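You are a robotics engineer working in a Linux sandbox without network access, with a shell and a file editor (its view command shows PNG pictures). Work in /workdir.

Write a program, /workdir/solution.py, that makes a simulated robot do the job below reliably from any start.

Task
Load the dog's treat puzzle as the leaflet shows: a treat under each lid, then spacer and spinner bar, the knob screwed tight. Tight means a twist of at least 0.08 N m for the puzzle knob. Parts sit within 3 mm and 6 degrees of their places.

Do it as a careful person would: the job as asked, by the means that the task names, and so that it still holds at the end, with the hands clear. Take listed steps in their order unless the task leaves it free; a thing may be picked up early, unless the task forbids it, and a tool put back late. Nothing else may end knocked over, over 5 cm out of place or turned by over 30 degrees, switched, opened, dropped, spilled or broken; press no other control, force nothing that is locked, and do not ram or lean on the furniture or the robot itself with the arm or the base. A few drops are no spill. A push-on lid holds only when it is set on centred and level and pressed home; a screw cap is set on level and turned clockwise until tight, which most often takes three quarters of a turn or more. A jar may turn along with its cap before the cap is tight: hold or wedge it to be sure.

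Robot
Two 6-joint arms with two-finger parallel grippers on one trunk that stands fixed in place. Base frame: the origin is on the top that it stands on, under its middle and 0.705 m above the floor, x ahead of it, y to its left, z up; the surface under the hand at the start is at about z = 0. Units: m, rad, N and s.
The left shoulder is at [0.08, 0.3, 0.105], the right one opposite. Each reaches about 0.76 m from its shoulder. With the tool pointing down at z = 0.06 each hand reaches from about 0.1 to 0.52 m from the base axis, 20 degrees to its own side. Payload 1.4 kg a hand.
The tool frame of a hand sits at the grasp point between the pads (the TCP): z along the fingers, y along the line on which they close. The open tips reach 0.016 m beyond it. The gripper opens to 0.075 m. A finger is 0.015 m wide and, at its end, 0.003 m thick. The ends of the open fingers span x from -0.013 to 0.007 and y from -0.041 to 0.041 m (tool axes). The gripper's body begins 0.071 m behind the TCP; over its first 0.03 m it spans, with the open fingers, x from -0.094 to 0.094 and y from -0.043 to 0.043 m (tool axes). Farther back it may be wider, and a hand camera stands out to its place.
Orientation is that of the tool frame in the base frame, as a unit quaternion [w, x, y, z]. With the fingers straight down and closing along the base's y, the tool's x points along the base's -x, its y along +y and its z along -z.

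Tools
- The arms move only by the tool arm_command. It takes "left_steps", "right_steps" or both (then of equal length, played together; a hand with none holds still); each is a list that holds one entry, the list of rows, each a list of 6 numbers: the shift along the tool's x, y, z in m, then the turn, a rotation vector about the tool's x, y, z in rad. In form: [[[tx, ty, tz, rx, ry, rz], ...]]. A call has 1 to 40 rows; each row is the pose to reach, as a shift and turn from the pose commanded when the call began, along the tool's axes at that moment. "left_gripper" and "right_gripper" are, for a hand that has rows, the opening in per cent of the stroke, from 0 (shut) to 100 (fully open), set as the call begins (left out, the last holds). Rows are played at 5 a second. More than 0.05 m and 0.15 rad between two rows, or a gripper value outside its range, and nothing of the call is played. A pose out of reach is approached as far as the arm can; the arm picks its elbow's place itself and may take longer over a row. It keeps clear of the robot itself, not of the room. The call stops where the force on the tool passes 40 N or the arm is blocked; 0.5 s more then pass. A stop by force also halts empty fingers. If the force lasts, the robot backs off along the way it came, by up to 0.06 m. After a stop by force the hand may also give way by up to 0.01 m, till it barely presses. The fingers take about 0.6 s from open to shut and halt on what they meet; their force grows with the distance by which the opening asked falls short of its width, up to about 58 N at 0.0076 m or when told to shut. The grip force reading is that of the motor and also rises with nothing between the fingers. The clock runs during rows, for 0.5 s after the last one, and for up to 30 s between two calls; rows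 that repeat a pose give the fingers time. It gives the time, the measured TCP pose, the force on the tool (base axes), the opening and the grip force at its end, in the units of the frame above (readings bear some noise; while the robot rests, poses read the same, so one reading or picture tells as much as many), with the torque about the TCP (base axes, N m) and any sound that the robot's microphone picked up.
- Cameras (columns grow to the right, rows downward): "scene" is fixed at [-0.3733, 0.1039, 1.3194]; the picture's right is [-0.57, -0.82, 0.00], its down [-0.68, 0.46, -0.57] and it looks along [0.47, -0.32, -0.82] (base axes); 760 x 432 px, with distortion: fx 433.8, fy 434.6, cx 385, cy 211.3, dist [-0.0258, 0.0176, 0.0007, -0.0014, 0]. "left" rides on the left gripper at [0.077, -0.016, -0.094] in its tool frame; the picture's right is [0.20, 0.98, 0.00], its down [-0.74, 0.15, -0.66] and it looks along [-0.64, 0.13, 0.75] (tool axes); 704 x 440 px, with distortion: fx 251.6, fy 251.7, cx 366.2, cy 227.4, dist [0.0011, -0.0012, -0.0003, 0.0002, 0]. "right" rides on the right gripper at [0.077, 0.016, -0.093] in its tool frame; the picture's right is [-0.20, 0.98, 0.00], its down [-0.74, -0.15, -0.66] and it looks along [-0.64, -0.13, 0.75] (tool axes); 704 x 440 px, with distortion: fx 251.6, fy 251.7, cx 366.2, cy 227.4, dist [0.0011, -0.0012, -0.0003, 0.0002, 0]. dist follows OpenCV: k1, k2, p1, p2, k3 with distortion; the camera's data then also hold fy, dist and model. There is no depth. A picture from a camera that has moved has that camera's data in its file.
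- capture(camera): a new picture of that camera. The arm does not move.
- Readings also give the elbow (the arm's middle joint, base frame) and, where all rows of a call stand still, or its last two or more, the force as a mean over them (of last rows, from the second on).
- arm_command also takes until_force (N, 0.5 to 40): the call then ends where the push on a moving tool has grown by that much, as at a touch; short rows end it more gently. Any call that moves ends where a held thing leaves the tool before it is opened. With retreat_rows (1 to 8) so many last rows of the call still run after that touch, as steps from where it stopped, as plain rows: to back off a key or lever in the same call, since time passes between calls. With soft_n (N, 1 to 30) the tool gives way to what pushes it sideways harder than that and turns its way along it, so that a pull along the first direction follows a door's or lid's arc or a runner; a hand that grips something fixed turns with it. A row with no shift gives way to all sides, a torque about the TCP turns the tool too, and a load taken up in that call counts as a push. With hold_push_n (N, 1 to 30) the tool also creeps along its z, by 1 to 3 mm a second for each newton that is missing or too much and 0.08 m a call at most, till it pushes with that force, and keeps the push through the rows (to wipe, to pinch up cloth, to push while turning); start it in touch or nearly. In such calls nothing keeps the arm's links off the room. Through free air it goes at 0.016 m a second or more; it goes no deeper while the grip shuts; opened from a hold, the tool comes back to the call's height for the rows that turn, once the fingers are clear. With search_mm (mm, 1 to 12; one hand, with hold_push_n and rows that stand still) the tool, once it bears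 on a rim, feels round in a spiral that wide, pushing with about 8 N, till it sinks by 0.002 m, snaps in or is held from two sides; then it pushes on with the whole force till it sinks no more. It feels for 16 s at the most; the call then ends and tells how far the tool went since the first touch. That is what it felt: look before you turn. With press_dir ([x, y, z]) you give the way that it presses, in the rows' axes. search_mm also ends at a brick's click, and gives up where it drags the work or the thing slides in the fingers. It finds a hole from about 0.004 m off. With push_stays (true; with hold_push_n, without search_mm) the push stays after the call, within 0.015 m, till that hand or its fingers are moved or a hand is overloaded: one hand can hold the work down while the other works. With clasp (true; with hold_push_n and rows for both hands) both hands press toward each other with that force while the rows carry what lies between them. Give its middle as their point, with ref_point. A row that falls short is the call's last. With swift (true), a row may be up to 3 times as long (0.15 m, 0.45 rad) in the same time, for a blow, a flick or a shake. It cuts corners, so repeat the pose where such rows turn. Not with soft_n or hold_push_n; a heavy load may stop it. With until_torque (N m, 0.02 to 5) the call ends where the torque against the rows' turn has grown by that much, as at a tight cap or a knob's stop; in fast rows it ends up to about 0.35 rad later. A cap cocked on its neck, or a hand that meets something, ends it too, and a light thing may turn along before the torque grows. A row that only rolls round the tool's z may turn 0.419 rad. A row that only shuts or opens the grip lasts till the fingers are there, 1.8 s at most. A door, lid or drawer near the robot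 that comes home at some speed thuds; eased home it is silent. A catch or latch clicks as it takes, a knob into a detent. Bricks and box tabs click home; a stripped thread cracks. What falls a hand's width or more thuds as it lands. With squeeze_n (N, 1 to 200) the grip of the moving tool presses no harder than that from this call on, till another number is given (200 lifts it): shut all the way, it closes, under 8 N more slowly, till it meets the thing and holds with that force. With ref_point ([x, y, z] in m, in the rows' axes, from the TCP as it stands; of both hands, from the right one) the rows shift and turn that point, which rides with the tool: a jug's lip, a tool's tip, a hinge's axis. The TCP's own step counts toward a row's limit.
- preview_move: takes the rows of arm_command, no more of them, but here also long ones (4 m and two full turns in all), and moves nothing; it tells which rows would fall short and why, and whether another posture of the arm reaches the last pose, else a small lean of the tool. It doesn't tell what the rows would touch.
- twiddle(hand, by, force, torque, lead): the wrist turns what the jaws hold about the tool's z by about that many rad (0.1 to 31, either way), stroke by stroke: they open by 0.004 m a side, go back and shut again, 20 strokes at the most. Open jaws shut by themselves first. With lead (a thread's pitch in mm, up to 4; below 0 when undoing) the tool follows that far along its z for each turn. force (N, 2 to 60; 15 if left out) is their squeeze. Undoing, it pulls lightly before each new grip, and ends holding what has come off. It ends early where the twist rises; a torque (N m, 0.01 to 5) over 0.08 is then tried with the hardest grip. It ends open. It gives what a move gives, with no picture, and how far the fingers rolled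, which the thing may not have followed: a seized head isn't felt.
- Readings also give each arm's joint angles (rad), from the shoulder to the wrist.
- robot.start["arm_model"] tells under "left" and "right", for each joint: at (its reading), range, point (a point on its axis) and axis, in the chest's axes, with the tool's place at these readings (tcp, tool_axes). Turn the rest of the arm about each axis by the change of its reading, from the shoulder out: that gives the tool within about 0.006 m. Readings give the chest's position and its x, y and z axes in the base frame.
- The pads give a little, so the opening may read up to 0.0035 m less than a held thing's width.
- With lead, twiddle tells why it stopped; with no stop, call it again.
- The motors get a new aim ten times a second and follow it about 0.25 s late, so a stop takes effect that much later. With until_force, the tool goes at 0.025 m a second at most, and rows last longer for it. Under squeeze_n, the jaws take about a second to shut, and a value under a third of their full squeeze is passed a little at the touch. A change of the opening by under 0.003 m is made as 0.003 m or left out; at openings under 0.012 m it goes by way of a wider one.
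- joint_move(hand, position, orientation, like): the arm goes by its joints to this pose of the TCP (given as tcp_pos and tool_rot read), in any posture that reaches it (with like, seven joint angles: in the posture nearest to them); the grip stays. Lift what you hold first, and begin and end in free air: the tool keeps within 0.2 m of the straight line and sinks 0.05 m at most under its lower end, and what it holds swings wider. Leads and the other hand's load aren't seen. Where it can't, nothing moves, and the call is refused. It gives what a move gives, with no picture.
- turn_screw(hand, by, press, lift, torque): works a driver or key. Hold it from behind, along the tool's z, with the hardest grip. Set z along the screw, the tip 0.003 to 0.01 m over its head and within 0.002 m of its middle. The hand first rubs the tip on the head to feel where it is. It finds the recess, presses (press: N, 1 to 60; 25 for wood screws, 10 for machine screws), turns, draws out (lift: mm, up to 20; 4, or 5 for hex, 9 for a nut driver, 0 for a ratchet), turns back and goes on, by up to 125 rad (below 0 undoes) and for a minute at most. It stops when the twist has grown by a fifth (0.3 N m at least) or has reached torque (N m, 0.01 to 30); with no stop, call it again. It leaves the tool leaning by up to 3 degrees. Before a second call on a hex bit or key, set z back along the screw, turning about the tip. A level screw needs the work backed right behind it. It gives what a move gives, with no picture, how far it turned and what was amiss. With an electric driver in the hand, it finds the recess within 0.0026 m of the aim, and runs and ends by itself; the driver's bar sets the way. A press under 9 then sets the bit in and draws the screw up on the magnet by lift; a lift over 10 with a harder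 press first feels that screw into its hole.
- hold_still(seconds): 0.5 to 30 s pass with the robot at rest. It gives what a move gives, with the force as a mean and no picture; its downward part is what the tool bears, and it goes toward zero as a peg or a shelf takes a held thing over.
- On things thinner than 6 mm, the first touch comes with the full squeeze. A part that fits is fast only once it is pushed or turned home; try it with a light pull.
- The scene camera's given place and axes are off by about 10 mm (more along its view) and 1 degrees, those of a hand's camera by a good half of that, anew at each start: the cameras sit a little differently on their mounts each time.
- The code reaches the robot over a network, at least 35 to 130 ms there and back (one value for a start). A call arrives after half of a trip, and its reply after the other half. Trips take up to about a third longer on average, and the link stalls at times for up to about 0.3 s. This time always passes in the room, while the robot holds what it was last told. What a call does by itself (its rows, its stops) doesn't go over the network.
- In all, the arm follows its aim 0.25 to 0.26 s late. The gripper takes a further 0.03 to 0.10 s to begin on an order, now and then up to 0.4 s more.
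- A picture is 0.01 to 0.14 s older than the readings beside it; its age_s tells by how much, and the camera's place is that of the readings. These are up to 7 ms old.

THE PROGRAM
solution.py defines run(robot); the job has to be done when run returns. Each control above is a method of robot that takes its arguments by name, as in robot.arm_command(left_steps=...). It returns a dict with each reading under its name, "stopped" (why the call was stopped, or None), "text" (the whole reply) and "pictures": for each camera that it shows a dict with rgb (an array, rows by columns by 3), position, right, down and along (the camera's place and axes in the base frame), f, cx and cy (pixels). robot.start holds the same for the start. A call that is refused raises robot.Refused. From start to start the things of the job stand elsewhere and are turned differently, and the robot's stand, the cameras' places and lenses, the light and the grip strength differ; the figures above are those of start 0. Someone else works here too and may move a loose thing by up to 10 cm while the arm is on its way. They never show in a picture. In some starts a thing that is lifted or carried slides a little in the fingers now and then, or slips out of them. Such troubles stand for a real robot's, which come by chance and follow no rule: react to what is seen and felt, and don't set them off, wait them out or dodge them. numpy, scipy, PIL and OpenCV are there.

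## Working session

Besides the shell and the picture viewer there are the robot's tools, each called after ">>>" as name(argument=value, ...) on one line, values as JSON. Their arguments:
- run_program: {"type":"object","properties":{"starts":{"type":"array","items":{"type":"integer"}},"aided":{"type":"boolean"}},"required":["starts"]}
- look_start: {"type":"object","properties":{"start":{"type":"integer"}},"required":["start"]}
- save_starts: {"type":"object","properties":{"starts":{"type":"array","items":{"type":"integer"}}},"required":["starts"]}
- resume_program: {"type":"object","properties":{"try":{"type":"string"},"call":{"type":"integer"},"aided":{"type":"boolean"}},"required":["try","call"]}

Start 0 reads:
time: 0.0
left_tcp_pos: [0.3928, 0.2943, 0.1171]
left_tool_rot: [-0.015, -0.001, 1.0, -0.006]
left_wrist_force: [0.6, 0.0, -0.3]
left_wrist_torque: [-0.08, 0.04, 0.01]
left_gripper_width: 0.075
left_finger_force: 0.0
left_joint angles: [0.009, 0.438, 0.0, 1.326, 1.408, 1.559, 0.01]
left_elbow: [0.192, 0.2989, 0.344]
right_tcp_pos: [0.3984, -0.2949, 0.1211]
right_tool_rot: [-0.01, 0.003, 1.0, 0.005]
right_wrist_force: [0.5, 0.6, -0.6]
right_wrist_torque: [0.02, -0.02, -0.03]
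right_gripper_width: 0.075
right_finger_force: 0.0
right_joint angles: [0.009, 0.452, 0.0, 1.286, 1.421, 1.56, 0.014]
right_elbow: [0.1951, -0.2992, 0.3422]
chest position: [0.0001, -0.0001, 0.1049]
chest axes: [[1.0, 0.0, 0.0], [0.0, 1.0, 0.0], [0.0, 0.0, 1.0]]
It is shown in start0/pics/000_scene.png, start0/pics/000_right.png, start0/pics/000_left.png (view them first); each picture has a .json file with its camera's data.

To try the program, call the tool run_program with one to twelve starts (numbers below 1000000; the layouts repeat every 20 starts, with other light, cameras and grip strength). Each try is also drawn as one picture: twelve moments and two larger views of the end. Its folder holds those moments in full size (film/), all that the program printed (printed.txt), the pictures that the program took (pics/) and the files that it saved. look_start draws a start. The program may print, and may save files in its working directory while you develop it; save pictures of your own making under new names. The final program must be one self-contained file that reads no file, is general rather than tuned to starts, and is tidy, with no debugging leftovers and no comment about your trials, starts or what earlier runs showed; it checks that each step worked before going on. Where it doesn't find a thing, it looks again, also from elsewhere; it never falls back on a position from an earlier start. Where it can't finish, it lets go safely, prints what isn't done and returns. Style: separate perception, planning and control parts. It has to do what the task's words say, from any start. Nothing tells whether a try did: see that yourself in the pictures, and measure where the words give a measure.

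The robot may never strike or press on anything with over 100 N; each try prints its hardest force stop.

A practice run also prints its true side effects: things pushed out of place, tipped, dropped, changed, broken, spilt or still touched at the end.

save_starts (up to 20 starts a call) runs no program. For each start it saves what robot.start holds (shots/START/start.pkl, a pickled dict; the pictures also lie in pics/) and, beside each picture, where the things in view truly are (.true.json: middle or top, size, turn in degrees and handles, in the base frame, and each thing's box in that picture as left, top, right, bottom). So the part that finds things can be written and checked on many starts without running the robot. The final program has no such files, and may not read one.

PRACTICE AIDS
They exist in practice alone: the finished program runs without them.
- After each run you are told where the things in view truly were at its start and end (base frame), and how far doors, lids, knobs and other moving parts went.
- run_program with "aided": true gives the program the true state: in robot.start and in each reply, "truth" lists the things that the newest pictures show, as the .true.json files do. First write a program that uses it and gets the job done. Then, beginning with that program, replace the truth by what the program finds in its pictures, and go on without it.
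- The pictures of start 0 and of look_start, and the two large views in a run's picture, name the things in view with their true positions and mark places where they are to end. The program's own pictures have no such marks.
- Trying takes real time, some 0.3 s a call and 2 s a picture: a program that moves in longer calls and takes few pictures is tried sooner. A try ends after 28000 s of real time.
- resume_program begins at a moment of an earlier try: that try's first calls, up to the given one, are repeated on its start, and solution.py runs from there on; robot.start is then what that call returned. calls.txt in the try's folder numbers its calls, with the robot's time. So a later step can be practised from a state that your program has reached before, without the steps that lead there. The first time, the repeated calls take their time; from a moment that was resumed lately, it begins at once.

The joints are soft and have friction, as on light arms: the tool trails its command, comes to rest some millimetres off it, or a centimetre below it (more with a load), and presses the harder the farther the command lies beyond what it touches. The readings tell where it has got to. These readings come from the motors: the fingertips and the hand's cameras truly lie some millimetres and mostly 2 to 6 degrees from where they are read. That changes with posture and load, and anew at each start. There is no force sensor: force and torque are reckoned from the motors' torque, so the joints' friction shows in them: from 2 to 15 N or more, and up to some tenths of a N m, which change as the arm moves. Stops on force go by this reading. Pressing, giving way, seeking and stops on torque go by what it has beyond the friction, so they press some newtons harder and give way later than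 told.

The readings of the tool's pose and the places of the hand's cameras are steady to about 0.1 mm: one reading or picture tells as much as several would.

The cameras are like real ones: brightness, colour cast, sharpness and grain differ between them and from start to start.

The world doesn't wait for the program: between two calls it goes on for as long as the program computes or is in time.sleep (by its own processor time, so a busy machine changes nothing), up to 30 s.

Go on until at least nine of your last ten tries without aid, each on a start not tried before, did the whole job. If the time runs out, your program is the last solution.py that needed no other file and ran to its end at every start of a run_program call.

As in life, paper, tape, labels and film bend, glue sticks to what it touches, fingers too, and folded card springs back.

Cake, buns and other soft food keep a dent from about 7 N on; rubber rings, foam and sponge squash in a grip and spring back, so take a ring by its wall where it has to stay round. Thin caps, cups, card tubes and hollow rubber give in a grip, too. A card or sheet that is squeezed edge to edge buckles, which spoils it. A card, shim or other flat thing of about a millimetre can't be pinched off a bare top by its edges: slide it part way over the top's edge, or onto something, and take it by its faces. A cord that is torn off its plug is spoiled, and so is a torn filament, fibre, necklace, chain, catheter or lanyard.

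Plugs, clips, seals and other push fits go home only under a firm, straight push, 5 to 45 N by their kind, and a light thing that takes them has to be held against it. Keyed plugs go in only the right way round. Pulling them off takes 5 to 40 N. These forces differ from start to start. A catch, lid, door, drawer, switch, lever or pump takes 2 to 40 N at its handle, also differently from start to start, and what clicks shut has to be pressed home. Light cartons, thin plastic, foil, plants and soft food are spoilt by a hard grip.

```bash
cd /workdir; ls -laR . | head -50; cat start0/pics/*.json; nproc; free -g; python3 -c "import sys, numpy, scipy, cv2, PIL; print(sys.version, numpy.__version__, scipy.__version__, cv2.__version__, PIL.__version__)"
```

```text
.:
total 16
drwxr-xr-x  4 agent agent 4096 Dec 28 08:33 .
drwxr-xr-x 22 root  root  4096 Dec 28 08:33 ..
drwxr-xr-x  2 agent agent 4096 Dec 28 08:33 pics
drwxr-xr-x  3 agent agent 4096 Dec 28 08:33 start0

./pics:
total 8
drwxr-xr-x 2 agent agent 4096 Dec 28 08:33 .
drwxr-xr-x 4 agent agent 4096 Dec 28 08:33 ..

./start0:
total 12
drwxr-xr-x 3 agent agent 4096 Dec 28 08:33 .
drwxr-xr-x 4 agent agent 4096 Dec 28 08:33 ..
drwxr-xr-x 2 agent agent 4096 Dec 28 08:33 pics

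./start0/pics:
total 1360
drwxr-xr-x 2 agent agent   4096 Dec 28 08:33 .
drwxr-xr-x 3 agent agent   4096 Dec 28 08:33 ..
-rw-r--r-- 1 agent agent    278 Jan  1  1970 000_left.json
-rw-r--r-- 1 agent agent 383423 Jan  1  1970 000_left.png
-rw-r--r-- 1 agent agent    279 Jan  1  1970 000_right.json
-rw-r--r-- 1 agent agent 442585 Jan  1  1970 000_right.png
-rw-r--r-- 1 agent agent    279 Jan  1  1970 000_scene.json
-rw-r--r-- 1 agent agent 540570 Jan  1  1970 000_scene.png
{"position": [0.3186, 0.2792, 0.2127], "right": [-0.2022, 0.9794, -0.0055], "down": [0.7584, 0.1601, 0.6318], "along": [0.6197, 0.1236, -0.7751], "f": 251.6, "cx": 366.2, "cy": 227.4, "fy": 251.7, "dist": [0.0011, -0.0012, -0.0003, 0.0002, 0], "model": "radial", "age_s": 0.079}{"position": [0.3228, -0.2792, 0.2164], "right": [0.2099, 0.9777, 0.0056], "down": [0.7496, -0.1646, 0.6411], "along": [0.6278, -0.1304, -0.7674], "f": 251.6, "cx": 366.2, "cy": 227.4, "fy": 251.7, "dist": [0.0011, -0.0012, -0.0003, 0.0002, 0], "model": "radial", "age_s": 0.074}{"position": [-0.3733, 0.1039, 1.3194], "right": [-0.5659, -0.8245, 0.0], "down": [-0.6757, 0.4638, -0.5729], "along": [0.4724, -0.3242, -0.8196], "f": 433.8, "cx": 385.0, "cy": 211.3, "fy": 434.6, "dist": [-0.0258, 0.0176, 0.0007, -0.0014, 0], "model": "radial", "age_s": 0.094}2
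               total        used        free      shared  buff/cache   available
Mem:               3           0           3           0           0           3
Swap:              0           0           0
3.13.15 (main, Aug  5 2026, 12:25:43) [GCC 15.3.0] 2.3.5 1.16.1 4.12.0 12.3.0
```

View /workdir/start0/pics/000_scene.png

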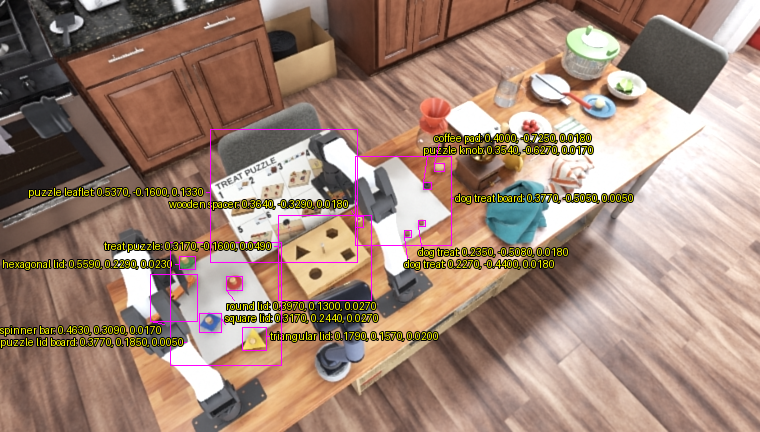

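View /workdir/start0/pics/000_right.png

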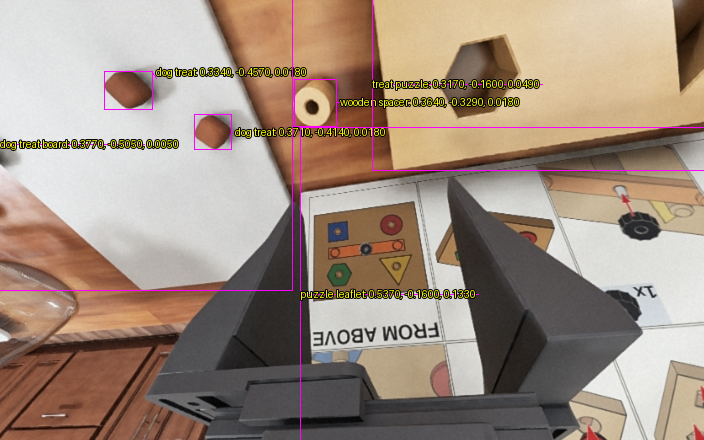

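View /workdir/start0/pics/000_left.png

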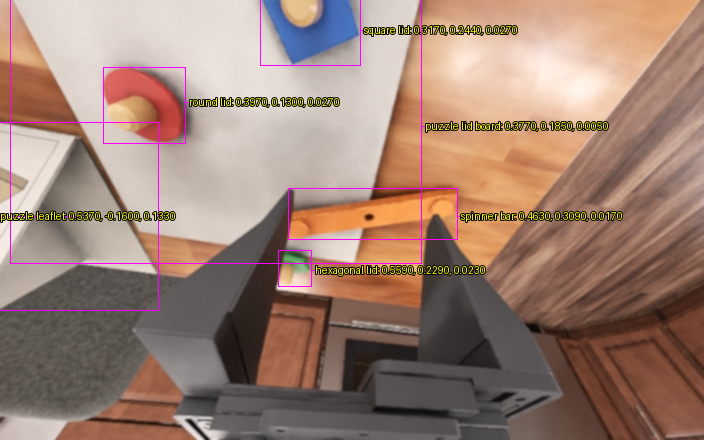

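>>> save_starts(starts=[0,1,2,3,4,5,6,7,8,9,10,11,12,13,14,15,16,17,18,19])

```text
shots/0: start.pkl, pics/000_scene.true.json, pics/000_right.true.json, pics/000_left.true.json
shots/1: start.pkl, pics/000_scene.true.json, pics/000_right.true.json, pics/000_left.true.json
shots/2: start.pkl, pics/000_scene.true.json, pics/000_right.true.json, pics/000_left.true.json
shots/3: start.pkl, pics/000_scene.true.json, pics/000_right.true.json, pics/000_left.true.json
shots/4: start.pkl, pics/000_scene.true.json, pics/000_right.true.json, pics/000_left.true.json
shots/5: start.pkl, pics/000_scene.true.json, pics/000_right.true.json, pics/000_left.true.json
shots/6: start.pkl, pics/000_scene.true.json, pics/000_right.true.json, pics/000_left.true.json
shots/7: start.pkl, pics/000_scene.true.json, pics/000_right.true.json, pics/000_left.true.json
shots/8: start.pkl, pics/000_scene.true.json, pics/000_right.true.json, pics/000_left.true.json
shots/9: start.pkl, pics/000_scene.true.json, pics/000_right.true.json, pics/000_left.true.json
shots/10: start.pkl, pics/000_scene.true.json, pics/000_right.true.json, pics/000_left.true.json
shots/11: start.pkl, pics/000_scene.true.json, pics/000_right.true.json, pics/000_left.true.json
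shots/12: start.pkl, pics/000_scene.true.json, pics/000_right.true.json, pics/000_left.true.json
shots/13: start.pkl, pics/000_scene.true.json, pics/000_right.true.json, pics/000_left.true.json
shots/14: start.pkl, pics/000_scene.true.json, pics/000_right.true.json, pics/000_left.true.json
shots/15: start.pkl, pics/000_scene.true.json, pics/000_right.true.json, pics/000_left.true.json
shots/16: start.pkl, pics/000_scene.true.json, pics/000_right.true.json, pics/000_left.true.json
shots/17: start.pkl, pics/000_scene.true.json, pics/000_right.true.json, pics/000_left.true.json
shots/18: start.pkl, pics/000_scene.true.json, pics/000_right.true.json, pics/000_left.true.json
shots/19: start.pkl, pics/000_scene.true.json, pics/000_right.true.json, pics/000_left.true.json
```

```bash
cd /workdir; ls -la shots/0 shots/0/pics; cat shots/0/pics/000_scene.true.json; echo; python3 -c "
import pickle,pprint
d=pickle.load(open('shots/0/start.pkl','rb'))
for k,v in d.items():
    if k=='pictures':
        for c,p in v.items():
            print(c,{kk:(vv.shape if hasattr(vv,'shape') and kk=='rgb' else vv) for kk,vv in p.items()})
    else:
        print(k,':',v)
"
```

```text
shots/0:
total 2796
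drwxr-xr-x  3 agent agent    4096 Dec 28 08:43 .
drwxr-xr-x 22 agent agent    4096 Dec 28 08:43 ..
drwxr-xr-x  2 agent agent    4096 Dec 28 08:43 pics
-rw-r--r--  1 agent agent 2848568 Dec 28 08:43 start.pkl

shots/0/pics:
total 1372
drwxr-xr-x 2 agent agent   4096 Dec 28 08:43 .
drwxr-xr-x 3 agent agent   4096 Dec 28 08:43 ..
-rw-r--r-- 1 agent agent    278 Jan  1  1970 000_left.json
-rw-r--r-- 1 agent agent 388178 Jan  1  1970 000_left.png
-rw-r--r-- 1 agent agent   2489 Jan  1  1970 000_left.true.json
-rw-r--r-- 1 agent agent    279 Jan  1  1970 000_right.json
-rw-r--r-- 1 agent agent 452376 Jan  1  1970 000_right.png
-rw-r--r-- 1 agent agent   2490 Jan  1  1970 000_right.true.json
-rw-r--r-- 1 agent agent    279 Jan  1  1970 000_scene.json
-rw-r--r-- 1 agent agent 527142 Jan  1  1970 000_scene.png
-rw-r--r-- 1 agent agent   2727 Jan  1  1970 000_scene.true.json
{"time_s": 0.0, "things": [{"name": "round lid", "centre": [0.397, 0.13, 0.027], "size": [0.05, 0.05, 0.035], "yaw": -90.0, "tilt": 0, "foot_top_z": [0.009, 0.044], "box": [226, 276, 242, 290]}, {"name": "dog treat", "centre": [0.235, -0.508, 0.018], "size": [0.019, 0.019, 0.018], "yaw": 61.0, "tilt": 0, "foot_top_z": [0.009, 0.027], "box": [418, 220, 425, 226]}, {"name": "square lid", "centre": [0.317, 0.244, 0.027], "size": [0.046, 0.046, 0.035], "yaw": -150.0, "tilt": 0, "foot_top_z": [0.009, 0.044], "box": [199, 313, 221, 332]}, {"name": "dog treat", "centre": [0.227, -0.44, 0.018], "size": [0.019, 0.019, 0.018], "yaw": -28.0, "tilt": 0, "foot_top_z": [0.009, 0.027], "box": [404, 230, 411, 237]}, {"name": "triangular lid", "centre": [0.179, 0.157, 0.02], "size": [0.071, 0.062, 0.035], "yaw": 121.0, "tilt": 21, "foot_top_z": [-0.013, 0.053], "box": [242, 327, 266, 350]}, {"name": "dog treat", "centre": [0.334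, -0.457, 0.018], "size": [0.019, 0.019, 0.018], "yaw": -71.0, "tilt": 0, "foot_top_z": [0.009, 0.027]}, {"name": "hexagonal lid", "centre": [0.559, 0.229, 0.023], "size": [0.055, 0.048, 0.035], "yaw": 75.0, "tilt": 20, "foot_top_z": [-0.003, 0.05], "box": [179, 256, 195, 269]}, {"name": "dog treat", "centre": [0.371, -0.414, 0.018], "size": [0.019, 0.019, 0.018], "yaw": -144.0, "tilt": 0, "foot_top_z": [0.009, 0.027]}, {"name": "wooden spacer", "centre": [0.364, -0.329, 0.018], "size": [0.024, 0.024, 0.036], "yaw": 50.0, "tilt": 0, "foot_top_z": [0.0, 0.036], "box": [355, 216, 363, 227]}, {"name": "spinner bar", "centre": [0.463, 0.309, 0.017], "size": [0.17, 0.026, 0.016], "yaw": 108.0, "tilt": 6, "foot_top_z": [0.0, 0.034], "box": [150, 274, 197, 321]}, {"name": "puzzle knob", "centre": [0.354, -0.627, 0.017], "size": [0.029, 0.029, 0.016], "yaw": -78.0, "tilt": 0, "foot_top_z": [0.009, 0.025], "box": [423, 182, 431, 189]}, {"name": "puzzle lid board", "centre": [0.377, 0.185, 0.005], "size": [0.245, 0.34, 0.009], "yaw": -90.0, "tilt": 0, "foot_top_z": [0.0, 0.009], "box": [170, 242, 281, 365]}, {"name": "treat puzzle", "centre": [0.317, -0.16, 0.049], "size": [0.24, 0.2, 0.097], "yaw": -90.0, "tilt": 0, "foot_top_z": [0.0, 0.097], "box": [278, 215, 371, 300]}, {"name": "puzzle leaflet", "centre": [0.537, -0.16, 0.133], "size": [0.42, 0.193, 0.265], "yaw": -90.0, "tilt": 0, "foot_top_z": [0.0, 0.265], "box": [210, 129, 357, 262]}, {"name": "dog treat board", "centre": [0.377, -0.505, 0.005], "size": [0.245, 0.34, 0.009], "yaw": -90.0, "tilt": 0, "foot_top_z": [0.0, 0.009], "box": [355, 156, 451, 245]}, {"name": "coffee pad", "centre": [0.4, -0.725, 0.018], "size": [0.039, 0.039, 0.012], "yaw": 0.0, "tilt": 0, "foot_top_z": [0.012, 0.024], "box": [434, 163, 444, 171]}]}
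stopped : None
text : time: 0.0
left_tcp_pos: [0.3928, 0.2943, 0.1171]
left_tool_rot: [-0.015, -0.001, 1.0, -0.006]
left_wrist_force: [0.6, 0.0, -0.3]
left_wrist_torque: [-0.08, 0.04, 0.01]
left_gripper_width: 0.075
left_finger_force: 0.0
left_joint angles: [0.009, 0.438, 0.0, 1.326, 1.408, 1.559, 0.01]
left_elbow: [0.192, 0.2989, 0.344]
right_tcp_pos: [0.3984, -0.2949, 0.1211]
right_tool_rot: [-0.01, 0.003, 1.0, 0.005]
right_wrist_force: [0.5, 0.6, -0.6]
right_wrist_torque: [0.02, -0.02, -0.03]
right_gripper_width: 0.075
right_finger_force: 0.0
right_joint angles: [0.009, 0.452, 0.0, 1.286, 1.421, 1.56, 0.014]
right_elbow: [0.1951, -0.2992, 0.3422]
chest position: [0.0001, -0.0001, 0.1049]
chest axes: [[1.0, 0.0, 0.0], [0.0, 1.0, 0.0], [0.0, 0.0, 1.0]]
time : 0.0
left_tcp_pos : [0.3928, 0.2943, 0.1171]
left_tool_rot : [-0.015, -0.001, 1.0, -0.006]
left_wrist_force : [0.6, 0.0, -0.3]
left_wrist_torque : [-0.08, 0.04, 0.01]
left_gripper_width : 0.075
left_finger_force : 0.0
left_joint angles : [0.009, 0.438, 0.0, 1.326, 1.408, 1.559, 0.01]
left_elbow : [0.192, 0.2989, 0.344]
right_tcp_pos : [0.3984, -0.2949, 0.1211]
right_tool_rot : [-0.01, 0.003, 1.0, 0.005]
right_wrist_force : [0.5, 0.6, -0.6]
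right_wrist_torque : [0.02, -0.02, -0.03]
right_gripper_width : 0.075
right_finger_force : 0.0
right_joint angles : [0.009, 0.452, 0.0, 1.286, 1.421, 1.56, 0.014]
right_elbow : [0.1951, -0.2992, 0.3422]
chest position : [0.0001, -0.0001, 0.1049]
chest axes : [[1.0, 0.0, 0.0], [0.0, 1.0, 0.0], [0.0, 0.0, 1.0]]
scene {'position': array([-0.3733,  0.1039,  1.3194]), 'right': array([-0.5659, -0.8245,  0.    ]), 'down': array([-0.6757,  0.4638, -0.5729]), 'along': array([ 0.4724, -0.3242, -0.8196]), 'f': 433.8, 'cx': 385.0, 'cy': 211.3, 'fy': 434.6, 'dist': array([-0.0258,  0.0176,  0.0007, -0.0014,  0.    ]), 'model': 'radial', 'age_s': 0.094, 'rgb': (432, 760, 3)}
right {'position': array([ 0.3228, -0.2792,  0.2164]), 'right': array([0.2099, 0.9777, 0.0056]), 'down': array([ 0.7496, -0.1646,  0.6411]), 'along': array([ 0.6278, -0.1304, -0.7674]), 'f': 251.6, 'cx': 366.2, 'cy': 227.4, 'fy': 251.7, 'dist': array([ 0.0011, -0.0012, -0.0003,  0.0002,  0.    ]), 'model': 'radial', 'age_s': 0.074, 'rgb': (440, 704, 3)}
left {'position': array([0.3186, 0.2792, 0.2127]), 'right': array([-0.2022,  0.9794, -0.0055]), 'down': array([0.7584, 0.1601, 0.6318]), 'along': array([ 0.6197,  0.1236, -0.7751]), 'f': 251.6, 'cx': 366.2, 'cy': 227.4, 'fy': 251.7, 'dist': array([ 0.0011, -0.0012, -0.0003,  0.0002,  0.    ]), 'model': 'radial', 'age_s': 0.079, 'rgb': (440, 704, 3)}
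arm_model : {'left': {'at': [0.0096, 0.43808, 0.0, 1.32575, 1.40813, 1.55893, 0.01082], 'range': [[-2.58309, 3.01942], [-1.53589, 2.05949], [0.0, 0.0], [0.03491, 3.05433], [-1.53589, 1.53589], [0.03491, 3.10669], [-2.05949, 2.05949]], 'point': [[0.06, 0.3, -0.0409], [0.08, 0.2998, 0.0], [0.08, 0.2998, 0.0], [0.192, 0.2987, 0.2391], [0.4439, 0.2963, 0.251], [0.4812, 0.296, 0.1758], [0.4406, 0.296, 0.1417]], 'axis': [[0.0, 0.0, -1.0], [0.0095, 1.0, 0.0], [0.0, 0.0, 0.0], [0.0095, 1.0, 0.0], [0.0095, 1.0, 0.0], [0.9995, -0.0095, -0.0303], [0.0304, 0.0115, 0.9995]], 'slides': [False, False, False, False, False, False, False], 'tcp': [0.3927, 0.2944, 0.0121], 'tool_axes': [[-0.9995, -0.0012, 0.0305], [-0.0016, 0.9999, -0.0115], [-0.0304, -0.0115, -0.9995]]}, 'right': {'at': [0.00803, 0.45221, 0.0, 1.28666, 1.4214, 1.5605, 0.01309], 'range': [[-2.58309, 3.01942], [-1.53589, 2.05949], [0.0, 0.0], [0.03491, 3.05433], [-1.53589, 1.53589], [0.03491, 3.10669], [-2.05949, 2.05949]], 'point': [[0.06, -0.3, -0.0409], [0.08, -0.2998, 0.0], [0.08, -0.2998, 0.0], [0.1954, -0.2989, 0.2375], [0.4469, -0.2969, 0.2556], [0.485, -0.2966, 0.1809], [0.4449, -0.2965, 0.1464]], 'axis': [[0.0, 0.0, 1.0], [-0.008, 1.0, 0.0], [0.0, 0.0, 0.0], [-0.008, 1.0, 0.0], [-0.008, 1.0, 0.0], [-0.9998, -0.008, 0.0187], [-0.0188, 0.0101, -0.9998]], 'slides': [False, False, False, False, False, False, False], 'tcp': [0.3984, -0.295, 0.0162], 'tool_axes': [[-0.9998, 0.0051, 0.0189], [0.0053, 0.9999, 0.01], [-0.0188, 0.0101, -0.9998]]}}
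```

```bash
cd /workdir; mkdir -p dev view; cat > dev/mont.py <<'EOF'
import cv2, numpy as np, sys
def mont(ims, cols):
    h=max(i.shape[0] for i in ims); w=max(i.shape[1] for i in ims)
    rows=(len(ims)+cols-1)//cols
    out=np.zeros((rows*h,cols*w,3),np.uint8)
    for k,i in enumerate(ims):
        out[(k//cols)*h:(k//cols)*h+i.shape[0],(k%cols)*w:(k%cols)*w+i.shape[1]]=i
    return out
EOF
python3 -c "
import sys; sys.path.insert(0,'dev')
from mont import *
for g in range(4):
    ims=[]
    for s in range(g*6,min(20,g*6+6)):
        im=cv2.imread(f'shots/{s}/pics/000_scene.png'); cv2.putText(im,str(s),(10,30),0,1,(0,255,255),2); ims.append(im)
    cv2.imwrite(f'view/sc{g}.png',mont(ims,2))
im=cv2.imread('shots/0/pics/000_scene.png')
cv2.imwrite('view/z.png',cv2.resize(im[110:380,130:480],None,fx=4,fy=4,interpolation=cv2.INTER_CUBIC))
"
python3 - <<'EOF'
import json
for s in range(20):
    d=json.load(open(f'/workdir/shots/{s}/pics/000_scene.true.json'))
    c=json.load(open(f'/workdir/shots/{s}/pics/000_scene.json'))
    print('---',s,c['position'],c['f'])
    for t in sorted(d['things'],key=lambda t:t['name']):
        if s<3: print('  ',t['name'],t['centre'],t['size'],t['yaw'],t['tilt'], 'box' in t)
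EOF
```

```text
--- 0 [-0.3733, 0.1039, 1.3194] 433.8
   coffee pad [0.4, -0.725, 0.018] [0.039, 0.039, 0.012] 0.0 0 True
   dog treat [0.235, -0.508, 0.018] [0.019, 0.019, 0.018] 61.0 0 True
   dog treat [0.227, -0.44, 0.018] [0.019, 0.019, 0.018] -28.0 0 True
   dog treat [0.334, -0.457, 0.018] [0.019, 0.019, 0.018] -71.0 0 False
   dog treat [0.371, -0.414, 0.018] [0.019, 0.019, 0.018] -144.0 0 False
   dog treat board [0.377, -0.505, 0.005] [0.245, 0.34, 0.009] -90.0 0 True
   hexagonal lid [0.559, 0.229, 0.023] [0.055, 0.048, 0.035] 75.0 20 True
   puzzle knob [0.354, -0.627, 0.017] [0.029, 0.029, 0.016] -78.0 0 True
   puzzle leaflet [0.537, -0.16, 0.133] [0.42, 0.193, 0.265] -90.0 0 True
   puzzle lid board [0.377, 0.185, 0.005] [0.245, 0.34, 0.009] -90.0 0 True
   round lid [0.397, 0.13, 0.027] [0.05, 0.05, 0.035] -90.0 0 True
   spinner bar [0.463, 0.309, 0.017] [0.17, 0.026, 0.016] 108.0 6 True
   square lid [0.317, 0.244, 0.027] [0.046, 0.046, 0.035] -150.0 0 True
   treat puzzle [0.317, -0.16, 0.049] [0.24, 0.2, 0.097] -90.0 0 True
   triangular lid [0.179, 0.157, 0.02] [0.071, 0.062, 0.035] 121.0 21 True
   wooden spacer [0.364, -0.329, 0.018] [0.024, 0.024, 0.036] 50.0 0 True
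--- 1 [-0.4951, 1.1926, 1.3965] 570.1
   coffee pad [0.4, -0.625, 0.018] [0.039, 0.039, 0.012] 0.0 0 True
   dog treat [0.292, -0.483, 0.018] [0.019, 0.019, 0.018] -174.0 0 True
   dog treat [0.256, -0.288, 0.018] [0.019, 0.019, 0.018] 148.0 0 True
   dog treat [0.312, -0.32, 0.018] [0.019, 0.019, 0.018] -125.0 0 True
   dog treat [0.354, -0.392, 0.018] [0.019, 0.019, 0.018] 51.0 0 True
   dog treat board [0.377, -0.405, 0.005] [0.245, 0.34, 0.009] -90.0 0 True
   hexagonal lid [0.334, 0.424, 0.022] [0.055, 0.048, 0.035] 173.0 16 True
   puzzle knob [0.532, -0.539, 0.011] [0.029, 0.029, 0.016] 10.0 36 False
   puzzle leaflet [0.537, -0.06, 0.133] [0.42, 0.193, 0.265] -90.0 0 True
   puzzle lid board [0.377, 0.285, 0.005] [0.245, 0.34, 0.009] -90.0 0 True
   round lid [0.397, 0.23, 0.027] [0.05, 0.05, 0.035] -90.0 0 True
   spinner bar [0.467, 0.39, 0.017] [0.17, 0.026, 0.016] 122.0 0 True
   square lid [0.189, 0.372, 0.022] [0.046, 0.046, 0.035] -165.0 15 True
   treat puzzle [0.317, -0.06, 0.049] [0.24, 0.2, 0.097] -90.0 0 True
   triangular lid [0.32, 0.33, 0.027] [0.071, 0.062, 0.035] 162.0 0 True
   wooden spacer [0.363, -0.259, 0.012] [0.024, 0.024, 0.036] -3.0 90 True
--- 2 [-0.4991, -1.4795, 1.2177] 488.2
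   coffee pad [0.4, -0.625, 0.018] [0.039, 0.039, 0.012] 0.0 0 False
   dog treat [0.231, -0.268, 0.009] [0.019, 0.019, 0.018] -180.0 0 True
   dog treat [0.286, -0.497, 0.018] [0.019, 0.019, 0.018] -154.0 0 True
   dog treat [0.304, -0.305, 0.018] [0.019, 0.019, 0.018] -84.0 0 True
   dog treat [0.352, -0.39, 0.018] [0.019, 0.019, 0.018] 27.0 0 True
   dog treat board [0.377, -0.405, 0.005] [0.245, 0.34, 0.009] -90.0 0 True
   hexagonal lid [0.429, 0.371, 0.027] [0.055, 0.048, 0.035] 73.0 0 True
   puzzle knob [0.342, -0.526, 0.017] [0.029, 0.029, 0.016] 23.0 0 True
   puzzle leaflet [0.537, -0.06, 0.133] [0.42, 0.193, 0.265] -90.0 0 True
   puzzle lid board [0.377, 0.285, 0.005] [0.245, 0.34, 0.009] -90.0 0 True
   round lid [0.397, 0.23, 0.027] [0.05, 0.05, 0.035] -90.0 0 True
   spinner bar [0.515, 0.362, 0.017] [0.17, 0.026, 0.016] -79.0 0 True
   square lid [0.239, 0.382, 0.027] [0.046, 0.046, 0.035] -31.0 0 True
   treat puzzle [0.317, -0.06, 0.049] [0.24, 0.2, 0.097] -90.0 0 True
   triangular lid [0.338, 0.389, 0.027] [0.071, 0.062, 0.035] -76.0 0 True
   wooden spacer [0.365, -0.248, 0.012] [0.024, 0.024, 0.036] -4.0 90 True
--- 3 [-0.3398, -0.0772, 1.3774] 455.7
--- 4 [-0.4776, 0.5716, 0.7073] 519.8
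--- 5 [-0.3466, 0.5398, 0.6189] 570.1
--- 6 [-0.5292, 0.656, 1.1064] 570.1
--- 7 [-0.5665, 0.7048, 1.2334] 568.0
--- 8 [-0.2065, 0.0335, 1.3928] 354.8
--- 9 [-0.4371, 0.5544, 0.5389] 570.1
--- 10 [-0.18, 0.2754, 1.256] 313.0
--- 11 [-0.5426, 0.4834, 1.3878] 489.4
--- 12 [-0.745, 1.538, 1.5287] 570.1
--- 13 [-0.739, 0.7264, 0.5091] 537.7
--- 14 [-0.437, 0.5722, 0.6602] 536.5
--- 15 [-0.3695, 0.4043, 0.9375] 468.2
--- 16 [-0.451, 0.5698, 0.429] 566.0
--- 17 [-0.4921, 0.1309, 1.2638] 426.0
--- 18 [-0.4529, 0.7788, 1.125] 525.5
--- 19 [-0.4162, 0.601, 0.6754] 548.9
```

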